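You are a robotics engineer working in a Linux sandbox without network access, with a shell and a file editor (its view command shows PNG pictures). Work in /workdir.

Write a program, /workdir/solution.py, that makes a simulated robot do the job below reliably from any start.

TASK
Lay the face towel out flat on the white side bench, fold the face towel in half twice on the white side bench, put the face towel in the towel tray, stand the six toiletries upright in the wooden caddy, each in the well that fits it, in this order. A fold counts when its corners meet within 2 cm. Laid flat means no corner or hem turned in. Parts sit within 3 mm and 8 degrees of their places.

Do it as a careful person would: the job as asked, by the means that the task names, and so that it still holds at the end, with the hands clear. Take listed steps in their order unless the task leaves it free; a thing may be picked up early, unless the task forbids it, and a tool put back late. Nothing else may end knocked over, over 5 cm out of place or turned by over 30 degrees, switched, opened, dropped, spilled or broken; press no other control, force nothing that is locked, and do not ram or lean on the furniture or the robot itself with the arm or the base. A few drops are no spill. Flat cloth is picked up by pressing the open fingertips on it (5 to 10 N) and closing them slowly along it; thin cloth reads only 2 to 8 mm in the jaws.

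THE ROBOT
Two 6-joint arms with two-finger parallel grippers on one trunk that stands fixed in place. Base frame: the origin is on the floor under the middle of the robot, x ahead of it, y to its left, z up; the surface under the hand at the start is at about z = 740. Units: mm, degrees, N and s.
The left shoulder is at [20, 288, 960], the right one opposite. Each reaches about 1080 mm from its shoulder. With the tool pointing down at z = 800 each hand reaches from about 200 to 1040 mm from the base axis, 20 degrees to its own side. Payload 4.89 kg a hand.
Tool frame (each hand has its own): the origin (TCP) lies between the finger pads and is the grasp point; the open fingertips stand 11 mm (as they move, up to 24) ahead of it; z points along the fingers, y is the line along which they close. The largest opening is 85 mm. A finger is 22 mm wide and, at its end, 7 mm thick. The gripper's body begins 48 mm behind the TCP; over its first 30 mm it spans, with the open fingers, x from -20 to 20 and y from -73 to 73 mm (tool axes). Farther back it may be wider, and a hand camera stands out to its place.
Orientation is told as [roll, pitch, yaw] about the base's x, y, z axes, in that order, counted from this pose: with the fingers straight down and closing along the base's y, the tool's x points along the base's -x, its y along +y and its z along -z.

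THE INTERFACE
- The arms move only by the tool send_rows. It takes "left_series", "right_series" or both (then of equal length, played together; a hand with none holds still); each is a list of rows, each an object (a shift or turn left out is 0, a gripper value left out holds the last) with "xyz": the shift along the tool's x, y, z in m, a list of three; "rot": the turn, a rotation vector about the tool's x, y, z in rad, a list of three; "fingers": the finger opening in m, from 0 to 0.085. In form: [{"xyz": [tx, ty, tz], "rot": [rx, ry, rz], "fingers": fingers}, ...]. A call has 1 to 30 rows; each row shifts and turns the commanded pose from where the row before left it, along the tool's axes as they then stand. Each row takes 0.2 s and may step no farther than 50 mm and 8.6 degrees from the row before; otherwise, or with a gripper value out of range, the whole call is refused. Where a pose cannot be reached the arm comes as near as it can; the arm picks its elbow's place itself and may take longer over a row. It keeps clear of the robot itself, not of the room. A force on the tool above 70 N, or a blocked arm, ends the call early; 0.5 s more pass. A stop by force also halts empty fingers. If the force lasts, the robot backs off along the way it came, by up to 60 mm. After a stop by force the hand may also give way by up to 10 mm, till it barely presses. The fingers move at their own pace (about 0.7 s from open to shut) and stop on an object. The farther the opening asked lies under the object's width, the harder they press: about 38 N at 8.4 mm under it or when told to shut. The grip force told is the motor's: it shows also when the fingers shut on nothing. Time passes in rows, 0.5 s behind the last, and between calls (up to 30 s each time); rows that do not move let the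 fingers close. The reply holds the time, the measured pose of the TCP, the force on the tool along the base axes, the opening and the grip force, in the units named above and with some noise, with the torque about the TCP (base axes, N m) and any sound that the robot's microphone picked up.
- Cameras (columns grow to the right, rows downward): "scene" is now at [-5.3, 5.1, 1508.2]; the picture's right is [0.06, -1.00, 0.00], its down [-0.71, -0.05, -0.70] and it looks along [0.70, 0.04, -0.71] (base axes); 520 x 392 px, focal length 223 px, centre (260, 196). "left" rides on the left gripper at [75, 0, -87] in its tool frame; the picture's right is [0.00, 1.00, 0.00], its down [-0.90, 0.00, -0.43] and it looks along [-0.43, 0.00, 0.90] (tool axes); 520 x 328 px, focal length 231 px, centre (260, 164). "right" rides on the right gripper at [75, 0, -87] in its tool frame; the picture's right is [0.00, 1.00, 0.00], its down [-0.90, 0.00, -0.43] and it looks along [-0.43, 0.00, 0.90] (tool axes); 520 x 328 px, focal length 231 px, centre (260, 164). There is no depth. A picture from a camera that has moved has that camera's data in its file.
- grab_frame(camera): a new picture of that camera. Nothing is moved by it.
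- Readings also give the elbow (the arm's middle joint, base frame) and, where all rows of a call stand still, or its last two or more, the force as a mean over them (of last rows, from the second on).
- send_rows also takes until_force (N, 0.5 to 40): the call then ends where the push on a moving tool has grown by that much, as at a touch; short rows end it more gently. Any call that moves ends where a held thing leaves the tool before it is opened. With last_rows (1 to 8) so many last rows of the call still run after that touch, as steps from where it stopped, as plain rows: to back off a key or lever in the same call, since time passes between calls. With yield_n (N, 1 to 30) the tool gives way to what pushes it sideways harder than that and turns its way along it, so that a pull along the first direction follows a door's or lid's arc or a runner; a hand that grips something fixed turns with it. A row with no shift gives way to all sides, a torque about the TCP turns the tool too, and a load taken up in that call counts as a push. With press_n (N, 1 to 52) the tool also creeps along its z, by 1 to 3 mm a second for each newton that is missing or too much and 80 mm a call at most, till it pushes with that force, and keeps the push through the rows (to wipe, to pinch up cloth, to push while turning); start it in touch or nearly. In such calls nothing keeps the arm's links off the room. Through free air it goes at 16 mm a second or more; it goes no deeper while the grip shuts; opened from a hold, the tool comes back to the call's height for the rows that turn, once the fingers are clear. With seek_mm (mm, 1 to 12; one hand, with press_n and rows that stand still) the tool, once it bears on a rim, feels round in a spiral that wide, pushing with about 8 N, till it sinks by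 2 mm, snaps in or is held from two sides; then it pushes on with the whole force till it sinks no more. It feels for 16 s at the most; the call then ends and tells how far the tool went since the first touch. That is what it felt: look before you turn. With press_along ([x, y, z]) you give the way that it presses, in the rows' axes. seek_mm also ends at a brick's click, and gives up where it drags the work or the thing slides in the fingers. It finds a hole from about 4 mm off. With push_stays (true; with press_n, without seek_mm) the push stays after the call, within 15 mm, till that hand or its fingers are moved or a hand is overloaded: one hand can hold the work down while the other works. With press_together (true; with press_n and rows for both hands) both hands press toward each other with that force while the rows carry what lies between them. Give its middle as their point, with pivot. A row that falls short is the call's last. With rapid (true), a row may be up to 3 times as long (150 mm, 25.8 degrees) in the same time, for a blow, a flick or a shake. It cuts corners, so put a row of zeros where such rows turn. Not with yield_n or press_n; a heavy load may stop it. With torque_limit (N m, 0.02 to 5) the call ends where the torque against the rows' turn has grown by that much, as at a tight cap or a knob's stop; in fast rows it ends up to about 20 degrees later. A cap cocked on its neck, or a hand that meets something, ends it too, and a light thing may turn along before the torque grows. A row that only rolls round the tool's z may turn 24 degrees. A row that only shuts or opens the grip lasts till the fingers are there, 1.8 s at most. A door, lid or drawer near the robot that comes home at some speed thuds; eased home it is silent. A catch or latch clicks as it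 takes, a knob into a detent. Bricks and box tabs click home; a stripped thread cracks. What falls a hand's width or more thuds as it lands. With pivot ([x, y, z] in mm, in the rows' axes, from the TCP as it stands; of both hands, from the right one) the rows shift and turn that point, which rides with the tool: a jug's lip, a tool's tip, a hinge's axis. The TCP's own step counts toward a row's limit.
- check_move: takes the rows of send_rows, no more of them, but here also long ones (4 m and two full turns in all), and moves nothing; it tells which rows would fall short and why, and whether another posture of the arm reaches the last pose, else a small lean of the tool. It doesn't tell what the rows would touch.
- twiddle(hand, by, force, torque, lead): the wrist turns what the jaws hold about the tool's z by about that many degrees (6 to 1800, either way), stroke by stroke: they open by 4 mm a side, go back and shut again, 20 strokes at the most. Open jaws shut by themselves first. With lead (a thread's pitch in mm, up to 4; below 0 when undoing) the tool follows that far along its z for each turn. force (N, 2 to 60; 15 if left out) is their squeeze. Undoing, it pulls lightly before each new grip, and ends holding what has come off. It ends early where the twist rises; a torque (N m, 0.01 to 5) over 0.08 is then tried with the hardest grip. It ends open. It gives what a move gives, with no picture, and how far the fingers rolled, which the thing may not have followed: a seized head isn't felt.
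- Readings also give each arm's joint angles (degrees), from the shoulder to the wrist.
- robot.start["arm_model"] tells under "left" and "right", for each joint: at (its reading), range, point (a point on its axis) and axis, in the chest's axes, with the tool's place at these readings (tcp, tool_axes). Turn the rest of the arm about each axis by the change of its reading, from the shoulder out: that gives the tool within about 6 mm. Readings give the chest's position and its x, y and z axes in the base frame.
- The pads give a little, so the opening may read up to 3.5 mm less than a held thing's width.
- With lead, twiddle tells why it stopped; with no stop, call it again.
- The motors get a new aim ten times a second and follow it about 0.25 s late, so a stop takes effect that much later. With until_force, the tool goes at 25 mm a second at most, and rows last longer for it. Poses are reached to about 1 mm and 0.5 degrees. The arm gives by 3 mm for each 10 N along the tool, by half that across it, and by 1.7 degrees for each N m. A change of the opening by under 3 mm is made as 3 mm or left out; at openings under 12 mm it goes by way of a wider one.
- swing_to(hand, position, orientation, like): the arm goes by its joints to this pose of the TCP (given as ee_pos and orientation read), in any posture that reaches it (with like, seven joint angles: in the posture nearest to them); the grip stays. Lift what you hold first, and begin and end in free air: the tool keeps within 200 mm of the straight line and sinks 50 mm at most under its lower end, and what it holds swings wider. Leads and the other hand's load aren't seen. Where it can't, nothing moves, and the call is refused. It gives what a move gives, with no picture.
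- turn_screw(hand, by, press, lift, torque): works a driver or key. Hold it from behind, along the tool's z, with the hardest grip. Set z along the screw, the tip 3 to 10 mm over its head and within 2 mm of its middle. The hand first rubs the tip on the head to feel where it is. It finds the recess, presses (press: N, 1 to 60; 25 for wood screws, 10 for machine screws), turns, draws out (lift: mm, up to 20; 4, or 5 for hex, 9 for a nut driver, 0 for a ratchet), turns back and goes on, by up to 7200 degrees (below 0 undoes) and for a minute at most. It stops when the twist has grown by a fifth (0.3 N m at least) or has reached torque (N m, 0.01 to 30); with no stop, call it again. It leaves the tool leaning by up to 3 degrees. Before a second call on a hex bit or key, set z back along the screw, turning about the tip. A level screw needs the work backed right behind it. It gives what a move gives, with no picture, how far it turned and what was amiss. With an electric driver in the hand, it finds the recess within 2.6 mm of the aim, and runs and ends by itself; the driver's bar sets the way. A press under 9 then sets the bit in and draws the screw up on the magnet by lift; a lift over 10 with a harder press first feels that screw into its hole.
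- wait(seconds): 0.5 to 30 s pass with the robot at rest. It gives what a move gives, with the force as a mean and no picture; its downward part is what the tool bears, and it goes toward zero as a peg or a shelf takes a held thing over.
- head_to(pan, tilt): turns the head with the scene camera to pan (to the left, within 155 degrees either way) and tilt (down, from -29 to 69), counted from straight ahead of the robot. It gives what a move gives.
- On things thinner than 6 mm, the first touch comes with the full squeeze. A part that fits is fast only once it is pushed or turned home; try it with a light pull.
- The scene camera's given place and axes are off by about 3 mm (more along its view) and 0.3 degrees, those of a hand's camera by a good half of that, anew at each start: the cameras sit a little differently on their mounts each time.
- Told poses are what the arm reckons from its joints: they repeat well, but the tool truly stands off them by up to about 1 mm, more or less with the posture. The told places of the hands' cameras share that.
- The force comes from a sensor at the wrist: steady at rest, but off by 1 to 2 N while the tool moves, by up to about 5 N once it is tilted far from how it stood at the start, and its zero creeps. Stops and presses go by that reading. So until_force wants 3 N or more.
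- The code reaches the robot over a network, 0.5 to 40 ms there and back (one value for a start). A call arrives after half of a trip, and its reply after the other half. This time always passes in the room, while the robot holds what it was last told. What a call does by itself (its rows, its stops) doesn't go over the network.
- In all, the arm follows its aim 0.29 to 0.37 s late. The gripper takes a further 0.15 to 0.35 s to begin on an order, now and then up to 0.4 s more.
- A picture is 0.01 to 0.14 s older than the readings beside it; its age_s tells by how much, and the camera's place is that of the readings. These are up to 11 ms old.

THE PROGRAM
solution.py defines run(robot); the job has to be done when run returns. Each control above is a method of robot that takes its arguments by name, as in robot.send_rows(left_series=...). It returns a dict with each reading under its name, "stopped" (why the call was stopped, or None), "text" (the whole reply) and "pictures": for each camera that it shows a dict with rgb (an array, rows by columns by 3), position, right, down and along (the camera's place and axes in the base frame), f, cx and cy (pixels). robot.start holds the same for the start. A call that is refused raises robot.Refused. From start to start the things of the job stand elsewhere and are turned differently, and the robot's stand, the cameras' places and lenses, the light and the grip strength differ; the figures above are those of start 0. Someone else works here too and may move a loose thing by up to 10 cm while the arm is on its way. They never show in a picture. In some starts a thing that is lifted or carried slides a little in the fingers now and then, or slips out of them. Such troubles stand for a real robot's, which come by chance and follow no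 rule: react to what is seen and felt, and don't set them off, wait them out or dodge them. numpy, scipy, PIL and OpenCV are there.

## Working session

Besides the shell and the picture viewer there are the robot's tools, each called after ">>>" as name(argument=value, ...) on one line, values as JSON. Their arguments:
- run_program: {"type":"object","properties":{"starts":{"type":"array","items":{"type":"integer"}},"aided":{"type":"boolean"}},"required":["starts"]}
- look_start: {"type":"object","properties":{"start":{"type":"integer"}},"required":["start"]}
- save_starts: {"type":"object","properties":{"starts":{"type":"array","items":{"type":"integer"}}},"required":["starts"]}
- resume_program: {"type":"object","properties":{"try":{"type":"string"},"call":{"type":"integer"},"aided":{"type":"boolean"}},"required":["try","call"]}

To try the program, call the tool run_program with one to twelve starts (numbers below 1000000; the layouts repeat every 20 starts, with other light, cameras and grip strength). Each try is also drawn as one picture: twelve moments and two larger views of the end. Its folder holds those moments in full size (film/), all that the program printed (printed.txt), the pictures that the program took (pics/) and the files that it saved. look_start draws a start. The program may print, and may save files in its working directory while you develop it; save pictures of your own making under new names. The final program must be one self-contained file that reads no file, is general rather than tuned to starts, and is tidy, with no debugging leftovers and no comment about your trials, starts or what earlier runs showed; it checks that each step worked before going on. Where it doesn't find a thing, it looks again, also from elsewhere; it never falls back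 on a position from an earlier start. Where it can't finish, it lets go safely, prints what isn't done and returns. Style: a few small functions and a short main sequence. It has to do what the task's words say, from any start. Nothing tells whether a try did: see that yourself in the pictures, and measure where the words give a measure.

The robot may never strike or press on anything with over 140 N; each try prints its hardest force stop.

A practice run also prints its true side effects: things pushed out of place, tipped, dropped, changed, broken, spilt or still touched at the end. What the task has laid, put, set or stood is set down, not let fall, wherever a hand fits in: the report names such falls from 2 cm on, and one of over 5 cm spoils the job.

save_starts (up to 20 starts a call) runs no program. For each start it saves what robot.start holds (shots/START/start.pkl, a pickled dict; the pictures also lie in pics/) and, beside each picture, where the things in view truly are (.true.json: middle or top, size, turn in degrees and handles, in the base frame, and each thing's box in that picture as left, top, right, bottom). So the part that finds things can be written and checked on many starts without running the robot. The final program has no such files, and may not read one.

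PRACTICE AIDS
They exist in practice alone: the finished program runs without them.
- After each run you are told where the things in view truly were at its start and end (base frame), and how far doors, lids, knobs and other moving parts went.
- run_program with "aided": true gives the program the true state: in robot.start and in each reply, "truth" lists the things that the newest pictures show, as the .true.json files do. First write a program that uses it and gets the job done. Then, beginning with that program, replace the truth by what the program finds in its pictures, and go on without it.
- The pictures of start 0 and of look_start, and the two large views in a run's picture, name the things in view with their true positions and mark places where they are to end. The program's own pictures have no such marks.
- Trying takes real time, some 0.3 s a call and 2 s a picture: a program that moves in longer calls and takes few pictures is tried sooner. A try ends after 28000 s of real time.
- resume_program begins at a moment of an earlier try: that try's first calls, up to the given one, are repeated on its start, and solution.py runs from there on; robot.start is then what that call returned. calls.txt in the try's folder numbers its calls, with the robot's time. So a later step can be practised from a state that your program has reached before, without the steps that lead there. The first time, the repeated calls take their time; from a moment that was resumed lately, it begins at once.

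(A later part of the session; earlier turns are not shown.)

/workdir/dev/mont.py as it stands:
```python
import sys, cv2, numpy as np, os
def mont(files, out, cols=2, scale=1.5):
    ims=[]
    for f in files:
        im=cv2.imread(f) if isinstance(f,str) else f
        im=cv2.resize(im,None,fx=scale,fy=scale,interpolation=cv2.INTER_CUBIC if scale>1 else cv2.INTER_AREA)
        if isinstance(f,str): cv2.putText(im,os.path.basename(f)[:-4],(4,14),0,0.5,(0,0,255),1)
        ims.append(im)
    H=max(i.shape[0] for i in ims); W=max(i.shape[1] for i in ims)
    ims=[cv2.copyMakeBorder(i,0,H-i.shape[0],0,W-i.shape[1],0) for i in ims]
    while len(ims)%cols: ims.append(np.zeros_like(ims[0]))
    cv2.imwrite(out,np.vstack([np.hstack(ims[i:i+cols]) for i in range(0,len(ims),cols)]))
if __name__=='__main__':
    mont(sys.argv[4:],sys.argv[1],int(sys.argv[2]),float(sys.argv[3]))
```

```bash
cd /workdir && cat src/s5_fold.py src/s6_toiletries.py
```

```text
# ---------------------------------------------------------------- folding

def side_facing(corners, way):
    """The corners in anticlockwise order, beginning with the two ends of the side that faces this way."""
    middles = (corners + np.roll(corners, -1, 0)) / 2
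    return np.roll(corners, -int(np.argmax(middles @ way)), 0)


def crossing(corners, share):
    """The edge at this share of the first side, and the distance from it to the opposite side."""
    point = corners[0] + share * (corners[1] - corners[0])
    across = corners[3] + share * (corners[2] - corners[3]) - point
    inward = unit(across)
    return Edge(point, np.array([inward[1], -inward[0]]), inward), np.linalg.norm(across)


def fold_over(rig, crossings, yaws, pinch):
    """Carries pinched edges over in an arc and lays them, by sight, on the edges opposite."""
    def at(hand, run, height):
        edge = crossings[hand][0]
        return within_reach(hand, tips_at(edge.point + run * edge.inward, TOP + height, yaws[hand]))

    ends = {hand: length - pinch.depth - LANDING[pinch.layers] for hand, (_, length) in crossings.items()}
    arc = [(0.17, 45), (0.33, 103), (0.54, 123), (0.75, 88), (0.9, 35)]
    rig.move({hand: [at(hand, share * ends[hand], height) for share, height in arc] for hand in ends}, step=30)
    rig.rest()
    for hand, (edge, length) in crossings.items():
        opposite = Edge(edge.point + length * edge.inward, edge.along, -edge.inward)
        ends[hand] -= edge_shift(rig.look(hand), opposite, pinch.layers) or 0
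    trace('before', truth(rig))  #dbg
    rig.move({hand: [at(hand, ends[hand], 8 + 9 * pinch.layers)] for hand in ends}, step=10)


LANDING = {1: 3, 2: 0}


def fold_toward_front(rig, corners):
    """Lays the far hem on the near one with both hands."""
    corners = side_facing(corners, [1, 0])
    crossings = {'left': crossing(corners, 0.95), 'right': crossing(corners, 0.05)}
    edges = {hand: edge for hand, (edge, _) in crossings.items()}
    yaws = {hand: cloth_yaws(rig, hand, edges[hand], HEM)[1] for hand in HANDS}
    if take_both(rig, edges, yaws, 8):
        fold_over(rig, crossings, yaws, HEM)
    let_go(rig, HANDS, edges['left'].inward)


def fold_toward_right(rig, corners):
    """Lays the strip's left end on its right end."""
    edge, length = crossing(side_facing(corners, [0, 1]), 0.55)
    yaw = cloth_yaws(rig, 'left', edge, DOUBLE)[1]
    park(rig, 'right')
    if pinch_edge(rig, 'left', edge, yaw, DOUBLE, 12):
        fold_over(rig, {'left': (edge, length)}, {'left': yaw}, DOUBLE)
        let_go(rig, ['left'], edge.inward, 48)
    else:
        let_go(rig, ['left'], -edge.inward, 48)


def carry_to_tray(rig, corners):
    """Takes the folded towel by its first crease and draws it over the tray's rim."""
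    edge, length = crossing(side_facing(corners, [1, 0]), 0.5)
    yaw = cloth_yaws(rig, 'left', edge, STACK)[1]
    tray = rig.things['tray']
    onward = toward(90 + wrap(tray[5], 90))
    park(rig, 'right')
    if not pinch_edge(rig, 'left', edge, yaw, STACK, 24):
        return let_go(rig, ['left'], -edge.inward, 60)
    turned = yaw + wrap(heading(-onward) - heading(edge.inward))
    way = [tips_at(edge.point + edge.inward * run, TOP + z, yaw) for run, z in ((55, 60), (80, 150))]
    way += [tips_at(tray[:2] + run * onward, TOP + z, turned)
            for run, z in ((-140, 150), (-130, 115), (-40, 75), (length / 2 - STACK.depth + 5, 28))]
    rig.move({'left': [within_reach('left', pose) for pose in way]}, step=25)
    let_go(rig, ['left'], onward, 60)


# ---------------------------------------------------------------- the toiletries

WELL_FLOOR = 9.0
RIM = TOP + 22

# How a thing is held: the width between the pads, the tool's pitch, and its yaw against the thing's.
Hold = namedtuple('Hold', 'width pitch twist')


def seat(rig, name):
    """The pose of a toiletry standing in its well."""
    caddy = rig.things['caddy']
    return upright(placed([*TOILETRIES[name].well, 0], caddy), TOP + WELL_FLOOR, caddy[5])


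def grasp_pose(name, stand, width, pitch, yaw):
    """The tool's pose that holds a standing thing with the fingertips just above the depth of a well."""
    lean = np.radians(pitch)
    height = (28 if name == 'toner bottle' else 19) + 9 * np.cos(lean) + 11 * abs(np.sin(lean))
    pose = upright(stand, stand[2] + height, yaw, pitch)
    pose[:3] -= tool_axes(pose)[:, 2] * (tip_lead(width) - 9)
    return pose


def best_grasp(rig, name, stand, width, pitch, room):
    """The yaw with the most room to hold a thing standing here, as (room, pose)."""
    model = TOILETRIES[name]
    if model.symmetry:
        first = stand[5] + 90 * (width != model.size[1])
        yaws = wrap(first + np.arange(0, 360, model.symmetry))
    else:
        yaws = np.arange(-150, 151, 15)
    points = hand_points(width + room)
    poses = [grasp_pose(name, stand, width, pitch, yaw) for yaw in yaws]
    rooms = [min(ease(rig, 'right', p, points, [name]), reach_left('right', shifted(p, up=70)) + 5, 9)
             - abs(p[5]) / 100 for p in poses]
    return max(rooms), poses[int(np.argmax(rooms))]


def plan(rig, name):
    """The way to take a toiletry and to put it in its well, as (room, width, pick pose)."""
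    options = []
    for width, pitch in itertools.product(set(TOILETRIES[name].size[:2]), (0, -8, 8, -16, 16, -24, 24, -32, 32)):
        room, pick = best_grasp(rig, name, rig.things[name], width, pitch, 14)
        room = min(room, best_grasp(rig, name, seat(rig, name), width, pitch, 8)[0])
        options.append((room - abs(pitch) / 8 - (width > TOILETRIES[name].size[1]), width, pick))
    return max(options, key=lambda option: option[0])


def look_round(rig, seated, held=None, load=()):
    """Renews the caddy and the loose toiletries from where the right hand is."""
    rig.rest()
    view = rig.look('right')
    update(rig, [view.without(load)], [name for name in TOILETRIES if name not in seated and name != held])
    bodies = [body(name, rig.things[name]) for name in TOILETRIES if name in rig.things]
    update(rig, [view.without([*load, *bodies])], ['caddy'])
    if 'caddy' in rig.things:
        rig.things.update({name: seat(rig, name) for name in seated})
    return view


def pick_up(rig, name, seated):
    """Grips a toiletry; gives its width in the jaws, or None if that did not work."""
    for _ in range(3):
        room, width, pick = plan(rig, name)
        stand = rig.things[name]
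        hover = shifted(pick, up=TOILETRIES[name].size[2])
        trace('plan', name, room, width, pick)  #dbg
        if not travel(rig, 'right', hover, width + 14):
            return None
        look_round(rig, seated)
        if name not in rig.things or 'caddy' not in rig.things:
            return None
        seen = rig.things[name]
        twist = wrap(seen[5] - stand[5], TOILETRIES[name].symmetry) if TOILETRIES[name].symmetry else 0
        pick = grasp_pose(name, seen, width, pick[4], pick[5] + twist)
        if gap(seen, stand) < 10 and ease(rig, 'right', pick, hand_points(width + 14), [name]) > min(room - 3, 3):
            break
    else:
        return None
    if rig.move({'right': [shifted(pick, up=hover[2] - pick[2]), shifted(pick, up=12), pick]}, step=20):
        rig.grip(['right'], 0)
        trace('gripped', name, rig.width('right'))  #dbg
        if abs(rig.width('right') - width + 1) < 4:
            return width
    rig.grip(['right'], width + 14)
    rig.move({'right': [hover]})
    return None


def turned_parts(name, angle):
    return [(colour, shape @ turn(upright((0, 0), yaw=angle)).T) for colour, shape in TOILETRIES[name].parts]


def lower_into_well(rig, goal):
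    """Lowers the held thing by feel; tells whether it went down to the well's floor."""
    for aside in ((0, 0), (1, 0), (-1, 0), (0, 1), (0, -1)):
        aim = shifted(goal, 1.3 * turn(goal)[:2, :2] @ aside)
        for _ in range(2):
            rig.move({'right': [shifted(aim, up=17)]}, step=5)
            if gap(rig.pose('right'), aim) < 0.35:
                break
        rig.move({'right': [shifted(aim, up=-1.5)]}, step=2.5, until_force=4)
        if rig.pose('right')[2] < goal[2] + 5:
            return True
    return False


def put_in_well(rig, name, width, seated):
    tool = rig.pose('right')
    stand = rig.things.pop(name)
    parts = turned_parts(name, 90 * (width != TOILETRIES[name].size[1]))
    rig.rest()
    view = rig.look('right')
    stand, agreed = fit([view], parts, upright(stand, stand[2], tool[5]), (0, 1))
    held = (stand[:3] - tool[:3]) @ tool_axes(tool)
    free, agreed2 = fit([view], parts, stand, (0, 1, 2, 4))  #dbg
    trace('held', name, held, agreed, 'free', (free[:3] - tool[:3]) @ tool_axes(tool), free[4], agreed2)  #dbg
    load = (body(name, stand) - tool[:3]) @ tool_axes(tool)
    room, goal = best_grasp(rig, name, seat(rig, name), width, tool[4], 8)
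    rig.move({'right': [shifted(tool, up=30)]}, step=15)
    travel(rig, 'right', shifted(goal, up=27), load=load)
    tool = rig.pose('right')
    view = look_round(rig, seated, name, [load @ tool_axes(tool).T + tool[:3]])
    tool = rig.pose('right')
    guess = upright(tool[:3] + tool_axes(tool) @ held, (tool[:3] + tool_axes(tool) @ held)[2], tool[5])
    two, agreed = fit([view], parts, guess, (0, 1))  #dbg
    free, agreed2 = fit([view], parts, guess, (0, 1, 2, 4))  #dbg
    trace('hover', (two[:3] - tool[:3]) @ tool_axes(tool), agreed, 'free', (free[:3] - tool[:3]) @ tool_axes(tool), free[4], agreed2, 'room', room)  #dbg
    target = seat(rig, name)
    if TOILETRIES[name].symmetry:
        goal[5] += wrap(target[5] - goal[5], 90)
    goal[:3] = target[:3] - tool_axes(goal) @ held
    done = lower_into_well(rig, goal)
    trace('inserted', name, done, rig.pose('right')[:3] - goal[:3], rig.force('right'))  #dbg
    rig.grip(['right'], width + 8)
    rig.move({'right': [shifted(rig.pose('right'), up=TOILETRIES[name].size[2])]}, step=25)
    return done


def fill_caddy(rig):
    seated = []
    for _ in range(3):
        if ('caddy' in rig.things or survey(rig, ['caddy'])) and calibrate(rig, 'right', 'caddy'):
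            break
    for _ in range(10):
        left = [name for name in TOILETRIES if name not in seated]
        if not left:
            return
        if not all(name in rig.things for name in ['caddy', *left]):
            survey(rig, ['caddy', *left])
        left = [name for name in left if name in rig.things]
        name = max(left, key=lambda name: min(plan(rig, name)[0], 4) - 0.01 * TOILETRIES[name].size[2])
        width = pick_up(rig, name, seated)
        if width and put_in_well(rig, name, width, seated):
            seated.append(name)
            rig.things[name] = seat(rig, name)
```

>>> run_program(starts=[0,1,3,4,12,17,18,19], aided=true)

```text
start 0: the program ran to its end; ended at 292 s after 185 calls; force stops 0; side effects: none; picture: runs/016_start0/film.png
truly, at the start (base frame, mm): face towel middle [755.0, 33.0, 764.0], its own corners [[835.0, 60.0, 752.0], [758.0, 10.0, 743.0], [824.0, 15.0, 755.0], [662.0, 151.0, 743.0]], 22% lying open; towel tray top [813.0, 336.0, 744.0], turned -90.0 degrees; wooden caddy middle [914.0, -158.0, 751.0], turned 141.0 degrees; toner bottle middle [694.0, -362.0, 782.0], turned 114.0 degrees; face oil bottle middle [873.0, -344.0, 777.0], turned 35.0 degrees; mask brush middle [637.0, -190.0, 779.0], turned -2.0 degrees; mask jar middle [715.0, -221.0, 758.0], turned -31.0 degrees; wrapped face soap middle [618.0, -365.0, 759.0], turned 55.0 degrees; balm stick middle [608.0, -255.0, 767.0], turned 39.0 degrees; pink pyjama shorts middle [671.0, -566.0, 781.0], its own corners (two of the hem, then the upper outer ends) [[627.0, -551.0, 745.0], [635.0, -662.0, 746.0], [748.0, -666.0, 745.0], [770.0, -537.0, 747.0]], the middle of its top edge [699.0, -632.0, 745.0], 17% lying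 open; washing basket middle [675.0, -586.0, 780.0], turned -90.0 degrees
truly, at the end (base frame, mm): face towel middle [653.0, 122.0, 750.0], its own corners [[608.0, 277.0, 751.0], [595.0, 284.0, 754.0], [570.0, -28.0, 743.0], [587.0, -23.0, 753.0]], 47% lying open; white side bench top [798.0, 40.0, 740.0], turned 90.0 degrees; towel tray top [812.0, 337.0, 744.0], turned -90.0 degrees; wooden caddy middle [914.0, -158.0, 751.0], turned 141.0 degrees; toner bottle middle [694.0, -362.0, 782.0], turned 114.0 degrees; face oil bottle middle [873.0, -344.0, 777.0], turned 35.0 degrees; mask brush middle [637.0, -190.0, 779.0], turned -2.0 degrees; mask jar middle [715.0, -221.0, 758.0], turned -31.0 degrees; wrapped face soap middle [618.0, -365.0, 759.0], turned 55.0 degrees; balm stick middle [608.0, -255.0, 767.0], turned 39.0 degrees; light switch rocker middle [1036.0, 350.0, 1143.0], turned to 7.0 degrees (shut -7.0, open 7.0)
truly, parts that move: light switch rocker turns from -7 (shut) to 7 (open) degrees: 7 at the start, 7 to 7 on the way, 7 at the end

start 1: the program ran to its end; ended at 199 s after 134 calls; force stops 0; side effects: none; picture: runs/016_start1/film.png
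truly, at the start (base frame, mm): face towel middle [647.0, -55.0, 763.0], its own corners [[729.0, 26.0, 744.0], [657.0, -91.0, 743.0], [708.0, -101.0, 743.0], [542.0, 57.0, 744.0]], 24% lying open; towel tray top [763.0, 239.0, 744.0], turned -86.0 degrees; wooden caddy middle [826.0, -278.0, 751.0], turned -109.0 degrees; toner bottle middle [567.0, -400.0, 782.0], turned -86.0 degrees; face oil bottle middle [489.0, -520.0, 777.0], turned 83.0 degrees; mask brush middle [531.0, -474.0, 779.0], turned 2.0 degrees; mask jar middle [691.0, -459.0, 758.0], turned -110.0 degrees; wrapped face soap middle [611.0, -318.0, 759.0], turned -40.0 degrees; balm stick middle [578.0, -456.0, 767.0], turned 165.0 degrees; pink pyjama shorts middle [571.0, -666.0, 781.0], its own corners (two of the hem, then the upper outer ends) [[527.0, -651.0, 745.0], [535.0, -762.0, 746.0], [648.0, -766.0, 745.0], [671.0, -637.0, 747.0]], the middle of its top edge [600.0, -732.0, 745.0], 17% lying open; washing basket middle [575.0, -686.0, 780.0], turned -90.0 degrees; towel tray middle [763.0, 239.0, 751.0], turned -86.0 degrees; light switch rocker middle [935.0, 250.0, 1143.0], turned to 7.0 degrees (shut -7.0, open 7.0)
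truly, at the end (base frame, mm): face towel middle [623.0, 7.0, 744.0], its own corners [[776.0, -152.0, 746.0], [467.0, -149.0, 745.0], [470.0, 166.0, 743.0], [783.0, 157.0, 753.0]], 99% lying open; white side bench top [698.0, -60.0, 740.0], turned 90.0 degrees; towel tray top [773.0, 273.0, 744.0], turned -85.0 degrees; wooden caddy middle [826.0, -278.0, 751.0], turned -109.0 degrees; toner bottle middle [567.0, -400.0, 782.0], turned -86.0 degrees; face oil bottle middle [489.0, -520.0, 777.0], turned 83.0 degrees; mask brush middle [531.0, -474.0, 779.0], turned 2.0 degrees; mask jar middle [691.0, -459.0, 758.0], turned -110.0 degrees; wrapped face soap middle [611.0, -318.0, 759.0], turned -40.0 degrees; balm stick middle [578.0, -456.0, 767.0], turned 165.0 degrees; light switch rocker middle [935.0, 250.0, 1143.0], turned to 7.0 degrees (shut -7.0, open 7.0)
truly, parts that move: light switch rocker turns from -7 (shut) to 7 (open) degrees: 7 at the start, 7 to 7 on the way, 7 at the end
the towel does not lie flat

start 3: the program ran to its end; ended at 227 s after 141 calls; force stops 0; side effects: none; picture: runs/016_start3/film.png
truly, at the start (base frame, mm): face towel middle [696.0, 48.0, 763.0], its own corners [[782.0, 131.0, 745.0], [707.0, 14.0, 744.0], [763.0, 14.0, 758.0], [584.0, 152.0, 743.0]], 24% lying open; towel tray top [715.0, 317.0, 744.0], turned -93.0 degrees; wooden caddy middle [845.0, -333.0, 751.0], turned 69.0 degrees; toner bottle middle [554.0, -411.0, 782.0], turned 21.0 degrees; face oil bottle middle [548.0, -347.0, 777.0], turned -160.0 degrees; mask brush middle [714.0, -237.0, 779.0], turned -75.0 degrees; mask jar middle [673.0, -420.0, 758.0], turned 98.0 degrees; wrapped face soap middle [665.0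, -162.0, 759.0], turned 151.0 degrees; balm stick middle [576.0, -176.0, 767.0], turned 95.0 degrees; towel tray middle [715.0, 317.0, 751.0], turned -93.0 degrees; pink pyjama shorts middle [621.0, -566.0, 781.0], its own corners (two of the hem, then the upper outer ends) [[577.0, -551.0, 745.0], [585.0, -662.0, 746.0], [698.0, -666.0, 745.0], [721.0, -537.0, 747.0]], the middle of its top edge [649.0, -632.0, 745.0], 17% lying open; washing basket middle [625.0, -586.0, 780.0], turned -90.0 degrees; light switch rocker middle [985.0, 350.0, 1143.0], turned to 7.0 degrees (shut -7.0, open 7.0)
truly, at the end (base frame, mm): face towel middle [711.0, 309.0, 756.0], its own corners [[797.0, 238.0, 751.0], [792.0, 239.0, 760.0], [776.0, 230.0, 765.0], [781.0, 237.0, 747.0]], 28% lying open; white side bench top [747.0, 40.0, 740.0], turned 90.0 degrees; towel tray top [715.0, 318.0, 744.0], turned -93.0 degrees; wooden caddy middle [845.0, -333.0, 751.0], turned 69.0 degrees; toner bottle middle [554.0, -411.0, 782.0], turned 21.0 degrees; face oil bottle middle [548.0, -347.0, 777.0], turned -160.0 degrees; mask brush middle [714.0, -237.0, 779.0], turned -75.0 degrees; mask jar middle [673.0, -420.0, 758.0], turned 98.0 degrees; wrapped face soap middle [665.0, -162.0, 759.0], turned 151.0 degrees; balm stick middle [576.0, -176.0, 767.0], turned 95.0 degrees; light switch rocker middle [985.0, 350.0, 1143.0], turned to 7.0 degrees (shut -7.0, open 7.0); towel tray middle [715.0, 318.0, 751.0], turned -93.0 degrees
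truly, parts that move: light switch rocker turns from -7 (shut) to 7 (open) degrees: 7 at the start, 7 to 7 on the way, 7 at the end

start 4: the program ran to its end; ended at 222 s after 146 calls; force stops 0; side effects: none; picture: runs/016_start4/film.png
truly, at the start (base frame, mm): face towel middle [739.0, -6.0, 763.0], its own corners [[849.0, 35.0, 745.0], [737.0, -40.0, 744.0], [785.0, -70.0, 751.0], [670.0, 133.0, 743.0]], 23% lying open; towel tray top [831.0, 294.0, 744.0], turned -89.0 degrees; wooden caddy middle [852.0, -219.0, 751.0], turned 82.0 degrees; toner bottle middle [737.0, -368.0, 782.0], turned -167.0 degrees; face oil bottle middle [600.0, -412.0, 777.0], turned 85.0 degrees; mask brush middle [716.0, -302.0, 779.0], turned -171.0 degrees; mask jar middle [551.0, -208.0, 758.0], turned 18.0 degrees; wrapped face soap middle [854.0, -399.0, 759.0], turned 85.0 degrees; balm stick middle [663.0, -462.0, 767.0], turned 125.0 degrees; pink pyjama shorts middle [621.0, -616.0, 781.0], its own corners (two of the hem, then the upper outer ends) [[577.0, -601.0, 745.0], [585.0, -712.0, 746.0], [698.0, -716.0, 745.0], [720.0, -587.0, 747.0]], the middle of its top edge [649.0, -682.0, 745.0], 17% lying open; washing basket middle [625.0, -636.0, 780.0], turned -90.0 degrees; towel tray middle [831.0, 294.0, 751.0], turned -89.0 degrees; light switch rocker middle [986.0, 300.0, 1143.0], turned to 7.0 degrees (shut -7.0, open 7.0)
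truly, at the end (base frame, mm): face towel middle [599.0, -11.0, 753.0], its own corners [[544.0, -100.0, 750.0], [546.0, -102.0, 758.0], [541.0, -70.0, 764.0], [529.0, -107.0, 744.0]], 28% lying open; white side bench top [748.0, -10.0, 740.0], turned 90.0 degrees; towel tray top [832.0, 295.0, 744.0], turned -88.0 degrees; wooden caddy middle [907.0, -244.0, 751.0], turned 84.0 degrees; toner bottle middle [737.0, -368.0, 782.0], turned -167.0 degrees; face oil bottle middle [600.0, -412.0, 777.0], turned 85.0 degrees; mask brush middle [716.0, -302.0, 779.0], turned -171.0 degrees; mask jar middle [551.0, -208.0, 758.0], turned 18.0 degrees; wrapped face soap middle [854.0, -399.0, 759.0], turned 85.0 degrees; balm stick middle [663.0, -462.0, 767.0], turned 125.0 degrees
truly, parts that move: light switch rocker turns from -7 (shut) to 7 (open) degrees: 7 at the start, 7 to 7 on the way, 7 at the end

start 12: the program ran to its end; ended at 223 s after 141 calls; force stops 0; side effects: none; picture: runs/016_start12/film.png
truly, at the start (base frame, mm): face towel middle [768.0, 145.0, 763.0], its own corners [[858.0, 218.0, 745.0], [775.0, 111.0, 744.0], [831.0, 105.0, 747.0], [665.0, 258.0, 743.0]], 23% lying open; white side bench top [797.0, 90.0, 740.0], turned 90.0 degrees; towel tray top [847.0, 381.0, 744.0], turned -87.0 degrees; wooden caddy middle [830.0, -196.0, 751.0], turned -175.0 degrees; toner bottle middle [594.0, -240.0, 782.0], turned -134.0 degrees; face oil bottle middle [736.0, -307.0, 777.0], turned 25.0 degrees; mask brush middle [659.0, -232.0, 779.0], turned -125.0 degrees; mask jar middle [869.0, -315.0, 758.0], turned 54.0 degrees; wrapped face soap middle [647.0, -148.0, 759.0], turned 82.0 degrees; balm stick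 middle [642.0, -359.0, 767.0], turned 41.0 degrees; towel tray middle [847.0, 381.0, 751.0], turned -87.0 degrees; pink pyjama shorts middle [671.0, -516.0, 781.0], its own corners (two of the hem, then the upper outer ends) [[627.0, -501.0, 745.0], [635.0, -612.0, 746.0], [748.0, -616.0, 745.0], [770.0, -487.0, 747.0]], the middle of its top edge [699.0, -582.0, 745.0], 17% lying open; washing basket middle [675.0, -536.0, 780.0], turned -90.0 degrees
truly, at the end (base frame, mm): face towel middle [777.0, 32.0, 746.0], its own corners [[896.0, 218.0, 747.0], [597.0, 129.0, 743.0], [673.0, -38.0, 743.0], [809.0, -58.0, 756.0]], 76% lying open; white side bench top [797.0, 90.0, 740.0], turned 90.0 degrees; towel tray top [869.0, 358.0, 744.0], turned -85.0 degrees; wooden caddy middle [830.0, -196.0, 751.0], turned -175.0 degrees; toner bottle middle [594.0, -240.0, 782.0], turned -134.0 degrees; face oil bottle middle [736.0, -307.0, 777.0], turned 25.0 degrees; mask brush middle [659.0, -232.0, 779.0], turned -125.0 degrees; mask jar middle [869.0, -315.0, 758.0], turned 54.0 degrees; wrapped face soap middle [647.0, -148.0, 759.0], turned 82.0 degrees; balm stick middle [642.0, -359.0, 767.0], turned 41.0 degrees; pink pyjama shorts middle [671.0, -516.0, 781.0], its own corners (two of the hem, then the upper outer ends) [[627.0, -501.0, 745.0], [635.0, -612.0, 746.0], [748.0, -616.0, 745.0], [770.0, -487.0, 747.0]], the middle of its top edge [699.0, -582.0, 745.0], 17% lying open; light switch rocker middle [1036.0, 400.0, 1143.0], turned to 7.0 degrees (shut -7.0, open 7.0)
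truly, parts that move: light switch rocker turns from -7 (shut) to 7 (open) degrees: 7 at the start, 7 to 7 on the way, 7 at the end
the towel does not lie flat

start 17: the program ran to its end; ended at 261 s after 161 calls; force stops 0; side effects: none; picture: runs/016_start17/film.png
truly, at the start (base frame, mm): face towel middle [743.0, 132.0, 764.0], its own corners [[825.0, 162.0, 745.0], [747.0, 110.0, 743.0], [808.0, 108.0, 769.0], [649.0, 248.0, 744.0]], 22% lying open; white side bench top [797.0, 90.0, 740.0], turned 90.0 degrees; towel tray top [814.0, 394.0, 744.0], turned -64.0 degrees; wooden caddy middle [903.0, -137.0, 751.0], turned -150.0 degrees; toner bottle middle [677.0, -150.0, 782.0], turned -148.0 degrees; face oil bottle middle [659.0, -361.0, 777.0], turned 102.0 degrees; mask brush middle [598.0, -128.0, 779.0], turned 133.0 degrees; mask jar middle [724.0, -230.0, 758.0], turned -33.0 degrees; wrapped face soap middle [610.0, -227.0, 759.0], turned -50.0 degrees; balm stick middle [856.0, -289.0, 767.0], turned 136.0 degrees; towel tray middle [814.0, 394.0, 751.0], turned -64.0 degrees; pink pyjama shorts middle [671.0, -516.0, 781.0], its own corners (two of the hem, then the upper outer ends) [[627.0, -501.0, 745.0], [635.0, -612.0, 746.0], [748.0, -616.0, 745.0], [770.0, -487.0, 747.0]], the middle of its top edge [699.0, -582.0, 745.0], 17% lying open; washing basket middle [675.0, -536.0, 780.0], turned -90.0 degrees
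truly, at the end (base frame, mm): face towel middle [726.0, 113.0, 747.0], its own corners [[575.0, 269.0, 743.0], [879.0, 265.0, 747.0], [888.0, -40.0, 751.0], [572.0, -43.0, 743.0]], 98% lying open; white side bench top [797.0, 90.0, 740.0], turned 90.0 degrees; towel tray top [798.0, 283.0, 744.0], turned 7.0 degrees; wooden caddy middle [903.0, -137.0, 751.0], turned -150.0 degrees; toner bottle middle [677.0, -150.0, 782.0], turned -148.0 degrees; face oil bottle middle [659.0, -361.0, 777.0], turned 102.0 degrees; mask brush middle [598.0, -128.0, 779.0], turned 133.0 degrees; mask jar middle [724.0, -230.0, 758.0], turned -33.0 degrees; wrapped face soap middle [610.0, -227.0, 759.0], turned -50.0 degrees; balm stick middle [856.0, -289.0, 767.0], turned 136.0 degrees; light switch rocker middle [1036.0, 400.0, 1143.0], turned to 7.0 degrees (shut -7.0, open 7.0); towel tray middle [798.0, 283.0, 751.0], turned 7.0 degrees
truly, parts that move: light switch rocker turns from -7 (shut) to 7 (open) degrees: 7 at the start, 7 to 7 on the way, 7 at the end
the towel does not lie flat

start 18: the program ran to its end; ended at 266 s after 163 calls; force stops 0; side effects: none; picture: runs/016_start18/film.png
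truly, at the start (base frame, mm): face towel middle [734.0, 118.0, 763.0], its own corners [[817.0, 192.0, 747.0], [747.0, 86.0, 743.0], [802.0, 85.0, 753.0], [619.0, 216.0, 743.0]], 24% lying open; white side bench top [747.0, 40.0, 740.0], turned 90.0 degrees; towel tray top [741.0, 335.0, 744.0], turned -107.0 degrees; wooden caddy middle [853.0, -195.0, 751.0], turned -89.0 degrees; toner bottle middle [576.0, -263.0, 782.0], turned -118.0 degrees; face oil bottle middle [857.0, -362.0, 777.0], turned 58.0 degrees; mask brush middle [594.0, -417.0, 779.0], turned -173.0 degrees; mask jar middle [723.0, -282.0, 758.0], turned -76.0 degrees; wrapped face soap middle [557.0, -186.0, 759.0], turned 59.0 degrees; balm stick middle [663.0, -403.0, 767.0], turned -156.0 degrees; pink pyjama shorts middle [621.0, -566.0, 781.0], its own corners (two of the hem, then the upper outer ends) [[577.0, -551.0, 745.0], [585.0, -662.0, 746.0], [698.0, -666.0, 745.0], [721.0, -537.0, 747.0]], the middle of its top edge [649.0, -632.0, 745.0], 17% lying open; washing basket middle [625.0, -586.0, 780.0], turned -90.0 degrees; towel tray middle [741.0, 335.0, 751.0], turned -107.0 degrees
truly, at the end (base frame, mm): face towel middle [736.0, 333.0, 756.0], its own corners [[776.0, 216.0, 747.0], [798.0, 256.0, 754.0], [799.0, 260.0, 762.0], [769.0, 237.0, 753.0]], 29% lying open; white side bench top [747.0, 40.0, 740.0], turned 90.0 degrees; towel tray top [741.0, 336.0, 744.0], turned -106.0 degrees; wooden caddy middle [853.0, -195.0, 751.0], turned -89.0 degrees; toner bottle middle [576.0, -263.0, 782.0], turned -118.0 degrees; face oil bottle middle [857.0, -362.0, 777.0], turned 58.0 degrees; mask jar middle [723.0, -282.0, 758.0], turned -76.0 degrees; wrapped face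 soap middle [557.0, -186.0, 759.0], turned 59.0 degrees; balm stick middle [663.0, -403.0, 767.0], turned -156.0 degrees; light switch rocker middle [985.0, 350.0, 1143.0], turned to 7.0 degrees (shut -7.0, open 7.0); towel tray middle [741.0, 336.0, 751.0], turned -106.0 degrees
truly, parts that move: door lever turns from 0 (shut) to 40 (open) degrees: -0 at the start, -0 to -0 on the way, -0 at the end; light switch rocker turns from -7 (shut) to 7 (open) degrees: 7 at the start, 7 to 7 on the way, 7 at the end

start 19: the program ran to its end; ended at 232 s after 144 calls; force stops 0; side effects: none; picture: runs/016_start19/film.png
truly, at the start (base frame, mm): face towel middle [765.0, 71.0, 765.0], its own corners [[869.0, 120.0, 744.0], [766.0, 39.0, 743.0], [812.0, 10.0, 749.0], [678.0, 178.0, 770.0]], 23% lying open; white side bench top [747.0, 40.0, 740.0], turned 90.0 degrees; towel tray top [777.0, 300.0, 744.0], turned -85.0 degrees; wooden caddy middle [828.0, -260.0, 751.0], turned -90.0 degrees; toner bottle middle [782.0, -404.0, 782.0], turned 18.0 degrees; face oil bottle middle [663.0, -301.0, 777.0], turned -178.0 degrees; mask brush middle [933.0, -290.0, 779.0], turned -51.0 degrees; mask jar middle [571.0, -351.0, 758.0], turned -107.0 degrees; wrapped face soap middle [714.0, -168.0, 759.0], turned -97.0 degrees; balm stick middle [564.0, -221.0, 767.0], turned -25.0 degrees; towel tray middle [777.0, 300.0, 751.0], turned -85.0 degrees; pink pyjama shorts middle [621.0, -566.0, 781.0], its own corners (two of the hem, then the upper outer ends) [[577.0, -551.0, 745.0], [585.0, -662.0, 746.0], [698.0, -666.0, 745.0], [721.0, -537.0, 747.0]], the middle of its top edge [649.0, -632.0, 745.0], 17% lying open; washing basket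 middle [625.0, -586.0, 780.0], turned -90.0 degrees
truly, at the end (base frame, mm): face towel middle [776.0, 294.0, 757.0], its own corners [[867.0, 239.0, 758.0], [863.0, 240.0, 753.0], [855.0, 207.0, 747.0], [849.0, 231.0, 763.0]], 28% lying open; white side bench top [747.0, 40.0, 740.0], turned 90.0 degrees; towel tray top [777.0, 299.0, 744.0], turned -85.0 degrees; wooden caddy middle [828.0, -260.0, 751.0], turned -90.0 degrees; toner bottle middle [782.0, -404.0, 782.0], turned 18.0 degrees; face oil bottle middle [663.0, -301.0, 777.0], turned -178.0 degrees; mask brush middle [933.0, -290.0, 779.0], turned -51.0 degrees; mask jar middle [571.0, -351.0, 758.0], turned -107.0 degrees; wrapped face soap middle [714.0, -168.0, 759.0], turned -97.0 degrees; balm stick middle [564.0, -221.0, 767.0], turned -25.0 degrees; towel tray middle [777.0, 299.0, 751.0], turned -85.0 degrees
truly, parts that move: light switch rocker turns from -7 (shut) to 7 (open) degrees: 7 at the start, 7 to 7 on the way, 7 at the end
```

```bash
cd /workdir && cat dev/t7.py dev/t8.py dev/lg.sh dev/lib.py dev/t6.py; ls runs | tail -12
```

```text
from lib import *
import itertools
src=open('t6.py').read(); exec(src[src.index('import re'):src.index('ims=[]')])
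def last_states(run):
    S=states(run); return [s for k,s in enumerate(S) if k+1==len(S) or S[k+1][0]!=s[0]+1]
if __name__=='__main__':
  ims=[]; cols=4
  for run in sys.argv[1:]:
    S=last_states(run); print(run,[(s[1][1],*s[3:]) for s in S[:-3]],[[p[1] for p in s[2]] for s in S])
    for s in S[-4:]:
        v=look(run,s[0]); loop,_=outline(v); c=loop.mean(0)
        C=np.array(s[1][0]); 
        im,to=topdown(v,c,180,0.75,745)
        for i,c in enumerate(C): cv2.circle(im,to(c),2,(0,0,255),-1); cv2.putText(im,'%d'%i,to(c),0,.45,(0,0,255))
        for h,w,p in s[2]: cv2.circle(im,to(p),3,(0,255,255),-1); cv2.putText(im,'%s%.0f'%(h[0].upper(),w),to(p),0,.45,(0,255,255))
        cv2.putText(im,run[9:]+' %s %s'%(s[1] and s[1][1],s[3:]),(2,12),0,.45,(255,0,0)); ims.append(im)
    for s in S[-4:-1]: print('   ',str(s[1][0]).replace(' ',''))
  n=len(ims)//4; h=(n+1)//2
  mont(ims,'/workdir/v/m.png',8 if n>4 else 4,0.9 if n>4 else 1.3)
from t7 import *
for run in sys.argv[1:]:
    S=last_states(run); a,b=S[-4],S[-3]
    v=look(run,a[0]); c,_=four_corners(outline(v)[0]); T=np.array(a[1][0]); B=np.array(b[1][0])
    c=side_facing(c,[1,0]); idx=[np.argmin(np.linalg.norm(T[:,:2]-p,axis=1)) for p in c]
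    print(run[9:],'est-true',str((c-T[idx,:2]).round().astype(int).tolist()).replace(' ',''),'z',T[idx[:2],2],'over R,L',B[idx[3],0]-B[idx[0],0],B[idx[2],0]-B[idx[1],0],'nearmoved',B[idx[3],0]-T[idx[3],0],B[idx[2],0]-T[idx[2],0],
      'pinch',[(h[0],w,round(T[idx[h=='left'],0]-p[0]),p[2]) for h,w,p in a[2]],'| f2',[(w,p[2]) for h,w,p in b[2]],'| st',[(w,p[2]) for h,w,p in S[-2][2]])
#!/bin/bash
# lg.sh run pattern
for r in /workdir/runs/$1*; do echo "== $(basename $r)"; grep -E "$2" $r/log.txt | cut -c1-${3:-150}; done
import glob, pickle, sys, time
def trace(*a): pass
for f in sorted(glob.glob('/workdir/src/s[0-9]*.py')): exec(compile(open(f).read(), f, 'exec'))
from layouts import layout, ITEMS as NAMES
from mont import mont
np.set_printoptions(precision=1, suppress=True, linewidth=200)
def load(f): return pickle.load(open(f, 'rb'))
def view_of(d, bench=None):
    v = View(d['pic'], bench); v.rgb = d['pic']['rgb']; l = d['last']
    for h in HANDS: v.hide_hand(np.r_[l[h + '_ee_pos'], l[h + '_orientation']], l[h + '_gripper_width'])
    return v
def overlay(v, parts, pose, half=45, k=3, text=''):
    c = np.round(v.pixels(placed(np.vstack([p[1] for p in parts]).mean(0), pose))).astype(int)
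    M = np.array([[k, 0, -k * (c[0] - half)], [0, k, -k * (c[1] - half)]], float)
    im = cv2.warpAffine(v.rgb[..., ::-1], M, (2 * half * k, 2 * half * k), flags=cv2.INTER_CUBIC)
    P, N = edges(v, parts, pose, v.hidden)
    for u in v.pixels(placed(P, pose)):
        q = np.round(M @ [*u, 1]).astype(int)
        if 0 <= q[0] < im.shape[1] and 0 <= q[1] < im.shape[0]: im[q[1], q[0]] = (0, 0, 255)
    cv2.putText(im, text, (2, 12), 0, .42, (255, 0, 0)); return im
def look(run, n):
    d = load(glob.glob(f'/workdir/runs/{run}/look_{n:03d}*')[0]); v = view_of(d, d.get('bench')); v.calibrated = d.get('offset') is not None; v.eye = v.eye + (d['offset'] if v.calibrated else 0); v.d = d
    v.tool = {h: np.r_[d['last'][h + '_ee_pos'], d['last'][h + '_orientation']] for h in HANDS}; return v
def draw(v, items, k=2):
    im = cv2.resize(v.rgb[..., ::-1], None, fx=k, fy=k, interpolation=cv2.INTER_CUBIC)
    for parts, pose in items:
        P, N = edges(v, parts, pose, v.hidden)
        for u in v.pixels(placed(P, pose)): cv2.circle(im, tuple(np.round((u + .5) * k - .5).astype(int).tolist()), 0, (0, 0, 255), -1)
    return im
def topdown(v, c, half=220, k=1.0, z=745):
    n = int(2 * half * k); a = (half - (np.arange(n) + .5) / k)
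    grid = np.stack(np.meshgrid(c[0] + a, c[1] + a, [z], indexing='ij'), -1)[:, :, 0]
    px = v.pixels(grid).astype(np.float32)
    im = cv2.remap(np.ascontiguousarray(v.rgb[..., ::-1]), px[..., 0], px[..., 1], cv2.INTER_CUBIC)
    to = lambda p: (int((half - (p[1] - c[1])) * k), int((half - (p[0] - c[0])) * k))
    return im, to
from lib import *
import re
def states(run):
    out=[]; n=None
    for l in open(f'/workdir/runs/{run}/log.txt'):
        w=l.split()
        if w[1]=='look': n=int(w[2]); cam=w[3]
        if w[1]=='towel': out.append([n,eval(w[3]) if w[3]!='None' else None,[]])
        if w[1]=='pinched' and out: out[-1][2].append((w[2],float(w[3]),eval(w[4])))
        if w[1]=='stretched' and out: out[-1].append(w[2])
    return out
ims=[]; cols=int(sys.argv[1])
for run in sys.argv[2:]:
    S=states(run); S=[s for k,s in enumerate(S) if k+1==len(S) or S[k+1][0]!=s[0]+1][:cols]
    for s in S:
        v=look(run,s[0]); loop,_=outline(v); c=loop.mean(0) if loop is not None else v.eye[:2]
        im,to=topdown(v,c,215,0.68,745)
        if s[1]:
            for i,c in enumerate(s[1][0]): cv2.circle(im,to(c),2,(0,0,255),-1); cv2.putText(im,'%d'%i,to(c),0,.45,(0,0,255))
        for h,w,p in s[2]: cv2.circle(im,to(p),3,(0,255,255),-1); cv2.putText(im,'%s%.0f'%(h[0].upper(),w),to(p),0,.45,(0,255,255))
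        cv2.putText(im,run[9:]+' %s %s'%(s[1] and s[1][1],s[3:]),(2,12),0,.45,(255,0,0)); ims.append(im)
    ims+=[np.zeros_like(ims[0])]*(cols-len(S))
mont(ims,'/workdir/v/m.png',cols,1)
015_start17
015_start19
015_start2
015_start5
016_start0
016_start1
016_start12
016_start17
016_start18
016_start19
016_start3
016_start4
```

```bash
cd /workdir/dev && python3 t6.py 6 016_start0 016_start1 016_start12 016_start17 016_start4 && ./lg.sh 016 'flat\?|pinched|place|calibrate|strip|stack|intray' 130 | head -150
```

```text
== 016_start0
16/30 calibrate left [0.29,0.66,4.0,813,335] [0.09,-0.01,0.10,-0.12,-0.07,-0.04,0.03,0.08,-0.06]
27/47 calibrate right [-2.0,-2.0,2.7,914,-157] [-0.05,0.05,0.08,0.11,-0.03,-0.01,-0.06,-0.03,-0.07]
42/63 place -0.42 [719,129]
48/72 flat? [166,252,15.8,264] 37.0
60/90 pinched left 6.3 [695,132,770,-0.30,-0.20,-97.8] [-1.5,0.60,5.5] None
70/130 pinched right 7.3 [758,-73.7,768,0.00,0.10,-75.8] [-1.6,-0.70,5.0] None
90/188 flat? [217,327,340,223] 22.7
101/205 pinched left 4.9 [618,176,769,-0.10,-0.10,-64.5] [-1.7,0.20,5.3] None
110/234 pinched right 0.00 [711,0.70,771,-0.40,0.00,-58.5] [-1.4,-1.3,6.9] None
119/251 flat? [189,342,329,214] 19.6
130/269 pinched left 3.8 [643,177,768,0.30,-0.30,-69.8] [-1.9,-0.30,6.9] None
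142/305 pinched right 4.5 [725,12.5,771,0.00,-0.10,-54.2] [-1.3,-1.9,7.1] None
161/373 flat? [268,179,340,340] 26.5
173/390 pinched right 3.8 [648,170,768,0.40,0.00,-11.0] [-0.70,1.5,6.6] None
181/413 pinched left 5.2 [915,86.8,768,-0.20,-0.10,-14.7] [0.60,2.5,5.5] None
201/465 flat? [317,315,318,313] 5.4
212/485 pinched left 2.8 [853,271,768,0.30,0.10,-89.9] [2.3,-1.2,6.3] None
220/508 pinched right 5.9 [856,-12.0,768,0.10,0.20,-89.9] [1.5,-0.40,6.6] None
234/544 strip [[566,-26.8],[733,-33.9],[737,289],[565,286]] [167,323,172,313] 5.0
245/565 pinched left 6.3 [643,255,770,-5.0,-0.30,-0.10] [0.30,2.5,6.3] None
254/586 stack [[567,-26.4],[733,-32.7],[737,290],[564,282]] [166,323,173,308] 5.6
279/628 pinched left 8.4 [694,127,769,-9.1,0.00,-89.6] [1.0,0.10,9.4] None
291/652 intray [[566,-27.5],[733,-27.9],[728,213],[564,307]] [167,241,189,335] 21.1
== 016_start1
29/51 calibrate right [2.5,-0.58,-3.2,826,-278] [0.06,-0.16,-0.24,-0.23,0.14,0.26,0.17,0.02,-0.03]
43/65 place -6.0 [622,6.5]
47/70 flat? [85.4,110,221,302] 44.6
57/87 pinched left 3.8 [567,35.1,768,0.10,-0.40,15.0] [-1.4,2.0,6.9] None
67/118 pinched right 3.8 [714,-0.70,769,0.20,0.00,-7.1] [-0.20,0.70,4.6] None
91/180 flat? [318,296,304,312] 10.7
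102/194 pinched right 0.00 [482,-117,768,0.00,-0.10,2.8] [0.20,-0.90,2.9] None
111/209 flat? [314,295,305,315] 11.5
122/223 pinched right 0.00 [484,-117,768,0.20,-0.10,-0.80] [-0.10,0.00,3.4] None
131/239 flat? [307,296,309,317] 11.1
143/255 pinched right 4.5 [480,131,768,0.30,-0.10,-3.3] [-0.30,2.0,5.7] None
151/284 pinched left 0.00 [760,136,784,0.20,-0.10,-1.9] [-1.2,2.1,4.7] None
159/301 flat? [307,289,314,313] 8.1
171/320 pinched left 4.5 [740,143,768,0.00,0.00,-84.8] [1.2,0.40,7.0] None
179/352 pinched right 4.5 [745,-121,768,0.10,0.20,-88.4] [2.1,-0.30,6.1] None
== 016_start12
32/50 calibrate right [2.3,0.48,-5.0,831,-196] [0.02,0.05,-0.14,0.02,-0.08,-0.07,-0.04,0.03,0.22]
32/50 place 4.3 [721,82.1]
38/58 flat? [91.3,88.5,226,299] 50.6
50/78 pinched right 3.1 [686,233,771,0.10,0.00,12.7] [-0.10,2.4,5.5] None
60/106 pinched left 3.7 [838,197,771,-0.20,-0.30,-11.2] [1.0,-0.10,6.1] None
83/178 flat? [222,311,328,226] 8.8
95/193 pinched right 4.0 [595,145,767,0.00,-0.10,18.3] [-0.20,2.0,6.9] None
103/217 pinched left 0.00 [866,220,773,0.40,0.20,19.6] [0.60,0.00,-0.10] None
114/235 flat? [221,312,344,221] 17.1
126/253 pinched right 4.0 [612,146,767,0.30,0.00,11.0] [-0.90,1.5,6.3] None
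135/280 pinched left 0.00 [883,210,769,0.00,-0.40,8.1] [0.60,0.20,0.80] None
148/303 flat? [221,315,348,222] 17.8
161/330 pinched right 9.6 [824,-46.1,774,0.20,0.10,-92.5] [2.2,1.0,6.8] None
170/368 pinched left 3.1 [879,223,767,0.00,0.00,-77.9] [2.0,0.50,5.7] None
192/427 flat? [222,316,336,243] 13.3
203/447 pinched right 4.0 [605,99.8,767,-0.10,0.10,20.5] [-1.7,1.1,5.5] None
212/474 pinched left 0.00 [873,196,770,0.30,-0.30,20.8] [0.10,0.00,-0.40] None
== 016_start17
31/49 calibrate right [1.2,0.04,-3.1,902,-138] [-0.04,-0.06,-0.19,-0.00,0.13,0.07,0.05,-0.07,0.12]
43/64 place -5.5 [720,112]
48/69 flat? [164,222,65.0,197] 38.4
62/89 pinched left 7.6 [683,231,770,0.30,-0.30,-95.6] [-2.0,0.70,5.7] None
73/134 pinched right 6.8 [754,28.9,768,0.10,-0.10,-63.6] [-2.3,-1.8,6.3] None
99/200 flat? [215,337,351,220] 21.1
111/219 pinched right 4.3 [618,142,767,0.00,-0.30,25.9] [-1.2,1.8,6.1] None
119/243 pinched left 0.00 [863,278,780,0.30,-0.10,31.3] [-1.4,2.9,5.5] None
132/264 flat? [213,338,355,217] 24.7
143/283 pinched right 5.2 [627,130,767,-0.30,-0.20,32.5] [-1.8,1.4,5.8] None
152/308 pinched left 6.8 [867,273,768,0.30,-0.30,29.1] [-1.1,2.7,6.1] None
174/377 flat? [321,227,319,239] 87.5
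186/395 pinched left 5.2 [586,-7.9,768,0.00,0.00,-1.7] [-0.60,0.00,5.8] None
196/431 pinched right 4.8 [875,-17.0,766,0.20,0.00,-2.7] [-1.4,-1.7,6.1] None
217/497 flat? [322,297,315,325] 8.8
228/515 pinched right 4.3 [598,256,768,0.40,-0.10,-2.9] [0.20,1.5,5.1] None
239/547 pinched left 4.8 [876,241,771,-0.10,0.10,1.6] [-0.40,1.4,6.2] None
== 016_start18
26/45 calibrate right [1.1,-1.1,-0.91,853,-195] [0.03,0.02,0.05,-0.03,-0.05,-0.05,-0.01,0.04,-0.01]
37/61 place 0.17 [677,82.8]
44/70 flat? [92.2,78.3,239,306] 59.2
56/88 pinched right 6.7 [642,194,771,0.20,0.00,21.8] [-1.4,1.0,5.5] None
65/120 pinched left 3.6 [795,176,770,0.40,-0.10,-14.8] [0.40,1.4,6.2] None
89/186 flat? [240,288,282,216] 23.4
100/202 pinched right 6.0 [557,145,768,0.10,-0.40,18.1] [-1.6,1.8,6.1] None
109/227 pinched left 4.3 [810,217,768,0.00,0.00,27.9] [-1.3,1.3,5.7] None
129/279 flat? [315,276,308,261] 12.9
139/295 pinched left 5.5 [536,-23.6,768,-0.20,-0.30,-1.1] [-1.2,-1.7,7.3] None
149/321 pinched right 5.5 [819,-30.4,768,0.30,-0.10,-1.8] [-2.0,-1.4,6.9] None
170/380 flat? [314,314,318,314] 6.4
181/398 pinched left 3.1 [811,222,768,0.40,-0.10,-89.7] [1.6,0.40,6.5] None
189/424 pinched right 4.1 [807,-59.7,768,0.20,0.10,-89.8] [1.6,0.70,5.7] None
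203/459 strip [[524,-79.8],[688,-83.1],[693,240],[522,238]] [165,323,171,317] 4.7
214/481 pinched left 9.6 [599,204,769,-5.2,-0.30,0.00] [0.10,1.8,6.3] None
227/517 stack [[528,-87.3],[692,-88.7],[688,69.4],[516,70.7]] [163,158,172,158] 3.5
251/557 pinched left 12.7 [649,-7.9,775,-8.9,-0.10,-90.6] [-0.10,1.4,10.6] None
265/601 intray [[629,272],[785,210],[836,394],[689,430]] [168,191,152,169] 10.4
== 016_start19
31/35 calibrate right [-0.84,-1.4,0.20,829,-260] [0.11,-0.15,-0.32,-0.28,0.07,0.09,0.17,0.07,0.23]
44/51 place -0.71 [678,57.8]
51/60 flat? [93.9,70.3,251,316] 60.1
62/80 pinched right 4.5 [696,173,767,-0.20,0.10,8.2] [0.10,2.1,5.3] None
73/112 pinched left 3.8 [847,102,768,0.60,0.10,-24.3] [1.2,0.30,5.6] None
94/167 flat? [266,260,338,330] 27.6
105/182 pinched right 3.8 [556,173,767,0.10,-0.30,3.8] [-0.60,2.3,5.7] None
113/205 pinched left 3.8 [836,172,768,-0.10,-0.10,2.8] [1.3,0.40,4.9] None
134/261 flat? [318,319,321,322] 4.0
147/283 pinched right 4.5 [814,-83.1,767,0.30,0.20,-89.7] [1.4,0.10,5.9] None
157/317 pinched left 3.2 [811,202,768,0.20,0.10,-90.1] [0.90,-0.70,6.1] None
171/350 strip [[526,-106],[688,-103],[679,222],[522,216]] [162,325,156,322] 4.3
181/367 pinched left 10.2 [593,183,769,-5.0,-0.10,1.1] [-1.1,0.90,6.9] None
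194/400 stack [[528,-110],[688,-109],[684,52.6],[521,50.8]] [161,161,162,161] 4.1
216/439 pinched left 11.5 [645,-28.7,774,-8.8,-0.40,-89.5] [2.6,1.5,9.9] None
231/481 intray [[693,203],[875,204],[841,389],[693,360]] [182,188,151,157] 18.4
== 016_start3
19/34 calibrate left [0.71,-1.8,4.8,715,315] [-0.01,-0.14,-0.16,-0.12,0.18,0.10,0.13,-0.04,0.06]
30/49 calibrate right [-1.0,-0.63,-2.2,844,-333] [-0.05,-0.08,-0.40,-0.02,0.14,0.35,0.06,-0.07,0.04]
43/64 place 0.36 [670,60.1]
48/69 flat? [544,279,199,185] 36.1
59/88 pinched left 3.5 [608,129,772,-0.20,-0.20,18.8] [-1.1,2.1,5.9] None
68/121 pinched right 4.8 [767,105,767,0.40,-0.10,-9.7] [-0.20,0.40,6.0] None
91/185 flat? [324,321,273,312] 17.1
101/200 pinched left 4.5 [543,-23.6,768,0.00,-0.30,-12.7] [-0.80,-1.5,5.7] None
109/221 pinched right 3.2 [822,-73.8,770,-0.20,-0.40,-14.0] [-1.7,-1.7,7.0] None
130/274 flat? [312,315,314,317] 5.5
142/293 pinched right 4.5 [777,-77.0,767,0.30,0.10,-92.3] [1.2,-0.40,5.7] None
151/320 pinched left 5.6 [792,206,768,0.20,-0.10,-92.4] [1.1,0.40,6.8] None
166/364 strip [[492,-85.4],[645,-92.3],[665,230],[508,235]] [154,323,158,321] 4.4
176/382 pinched left 8.8 [577,199,770,-5.6,0.00,-3.3] [-0.70,1.6,6.0] None
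189/420 stack [[494,-103],[655,-99.0],[647,59.5],[487,64.5]] [161,159,160,168] 5.3
212/462 pinched left 14.4 [610,-19.4,774,-8.6,-0.10,-89.9] [2.5,0.40,10.1] None
227/506 intray [[627,226],[799,227],[790,391],[635,384]] [172,164,155,158] 8.0
== 016_start4
17/23 calibrate left [0.83,1.5,-0.02,831,292] [0.10,-0.06,-0.10,-0.18,-0.02,-0.19,0.08,0.08,0.29]
28/34 calibrate right [0.19,-0.14,-1.8,852,-218] [0.05,-0.02,-0.05,-0.08,-0.02,0.08,0.04,0.04,-0.04]
41/46 place 0.87 [676,67.5]
47/54 flat? [78.1,90.1,235,297] 59.1
60/80 pinched left 6.5 [684,101,771,-0.20,0.00,0.30] [1.3,0.80,5.4] None
70/114 pinched right 4.4 [825,16.6,768,0.60,-0.30,-33.4] [0.50,1.5,5.5] None
91/169 flat? [322,283,272,164] 24.5
101/185 pinched left 3.7 [539,-4.1,768,-0.10,0.10,-11.2] [-0.30,-1.7,6.0] None
109/210 pinched right 4.1 [819,-49.3,767,0.00,-0.60,-5.2] [0.30,-1.8,6.0] None
128/263 flat? [314,313,314,318] 5.9
141/287 pinched left 4.1 [798,205,768,0.20,-0.20,-88.0] [2.6,-0.40,5.2] None
151/321 pinched right 3.7 [812,-74.2,768,0.40,-0.30,-87.4] [0.80,0.20,4.7] None
164/354 strip [[534,-104],[698,-92.5],[657,228],[503,215]] [165,323,155,321] 5.0
174/372 pinched left 7.5 [576,188,769,-5.3,-0.10,6.8] [-0.50,2.8,6.1] None
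187/409 stack [[537,-110],[699,-92.2],[679,79.0],[515,62.5]] [163,172,165,173] 12.2
208/447 pinched left 7.5 [648,-11.8,775,-9.1,-0.30,-83.9] [3.2,0.00,8.3] None
222/473 intray [[529,-111],[684,-92.6],[672,75.0],[510,63.8]] [156,168,162,176] 12.8
```

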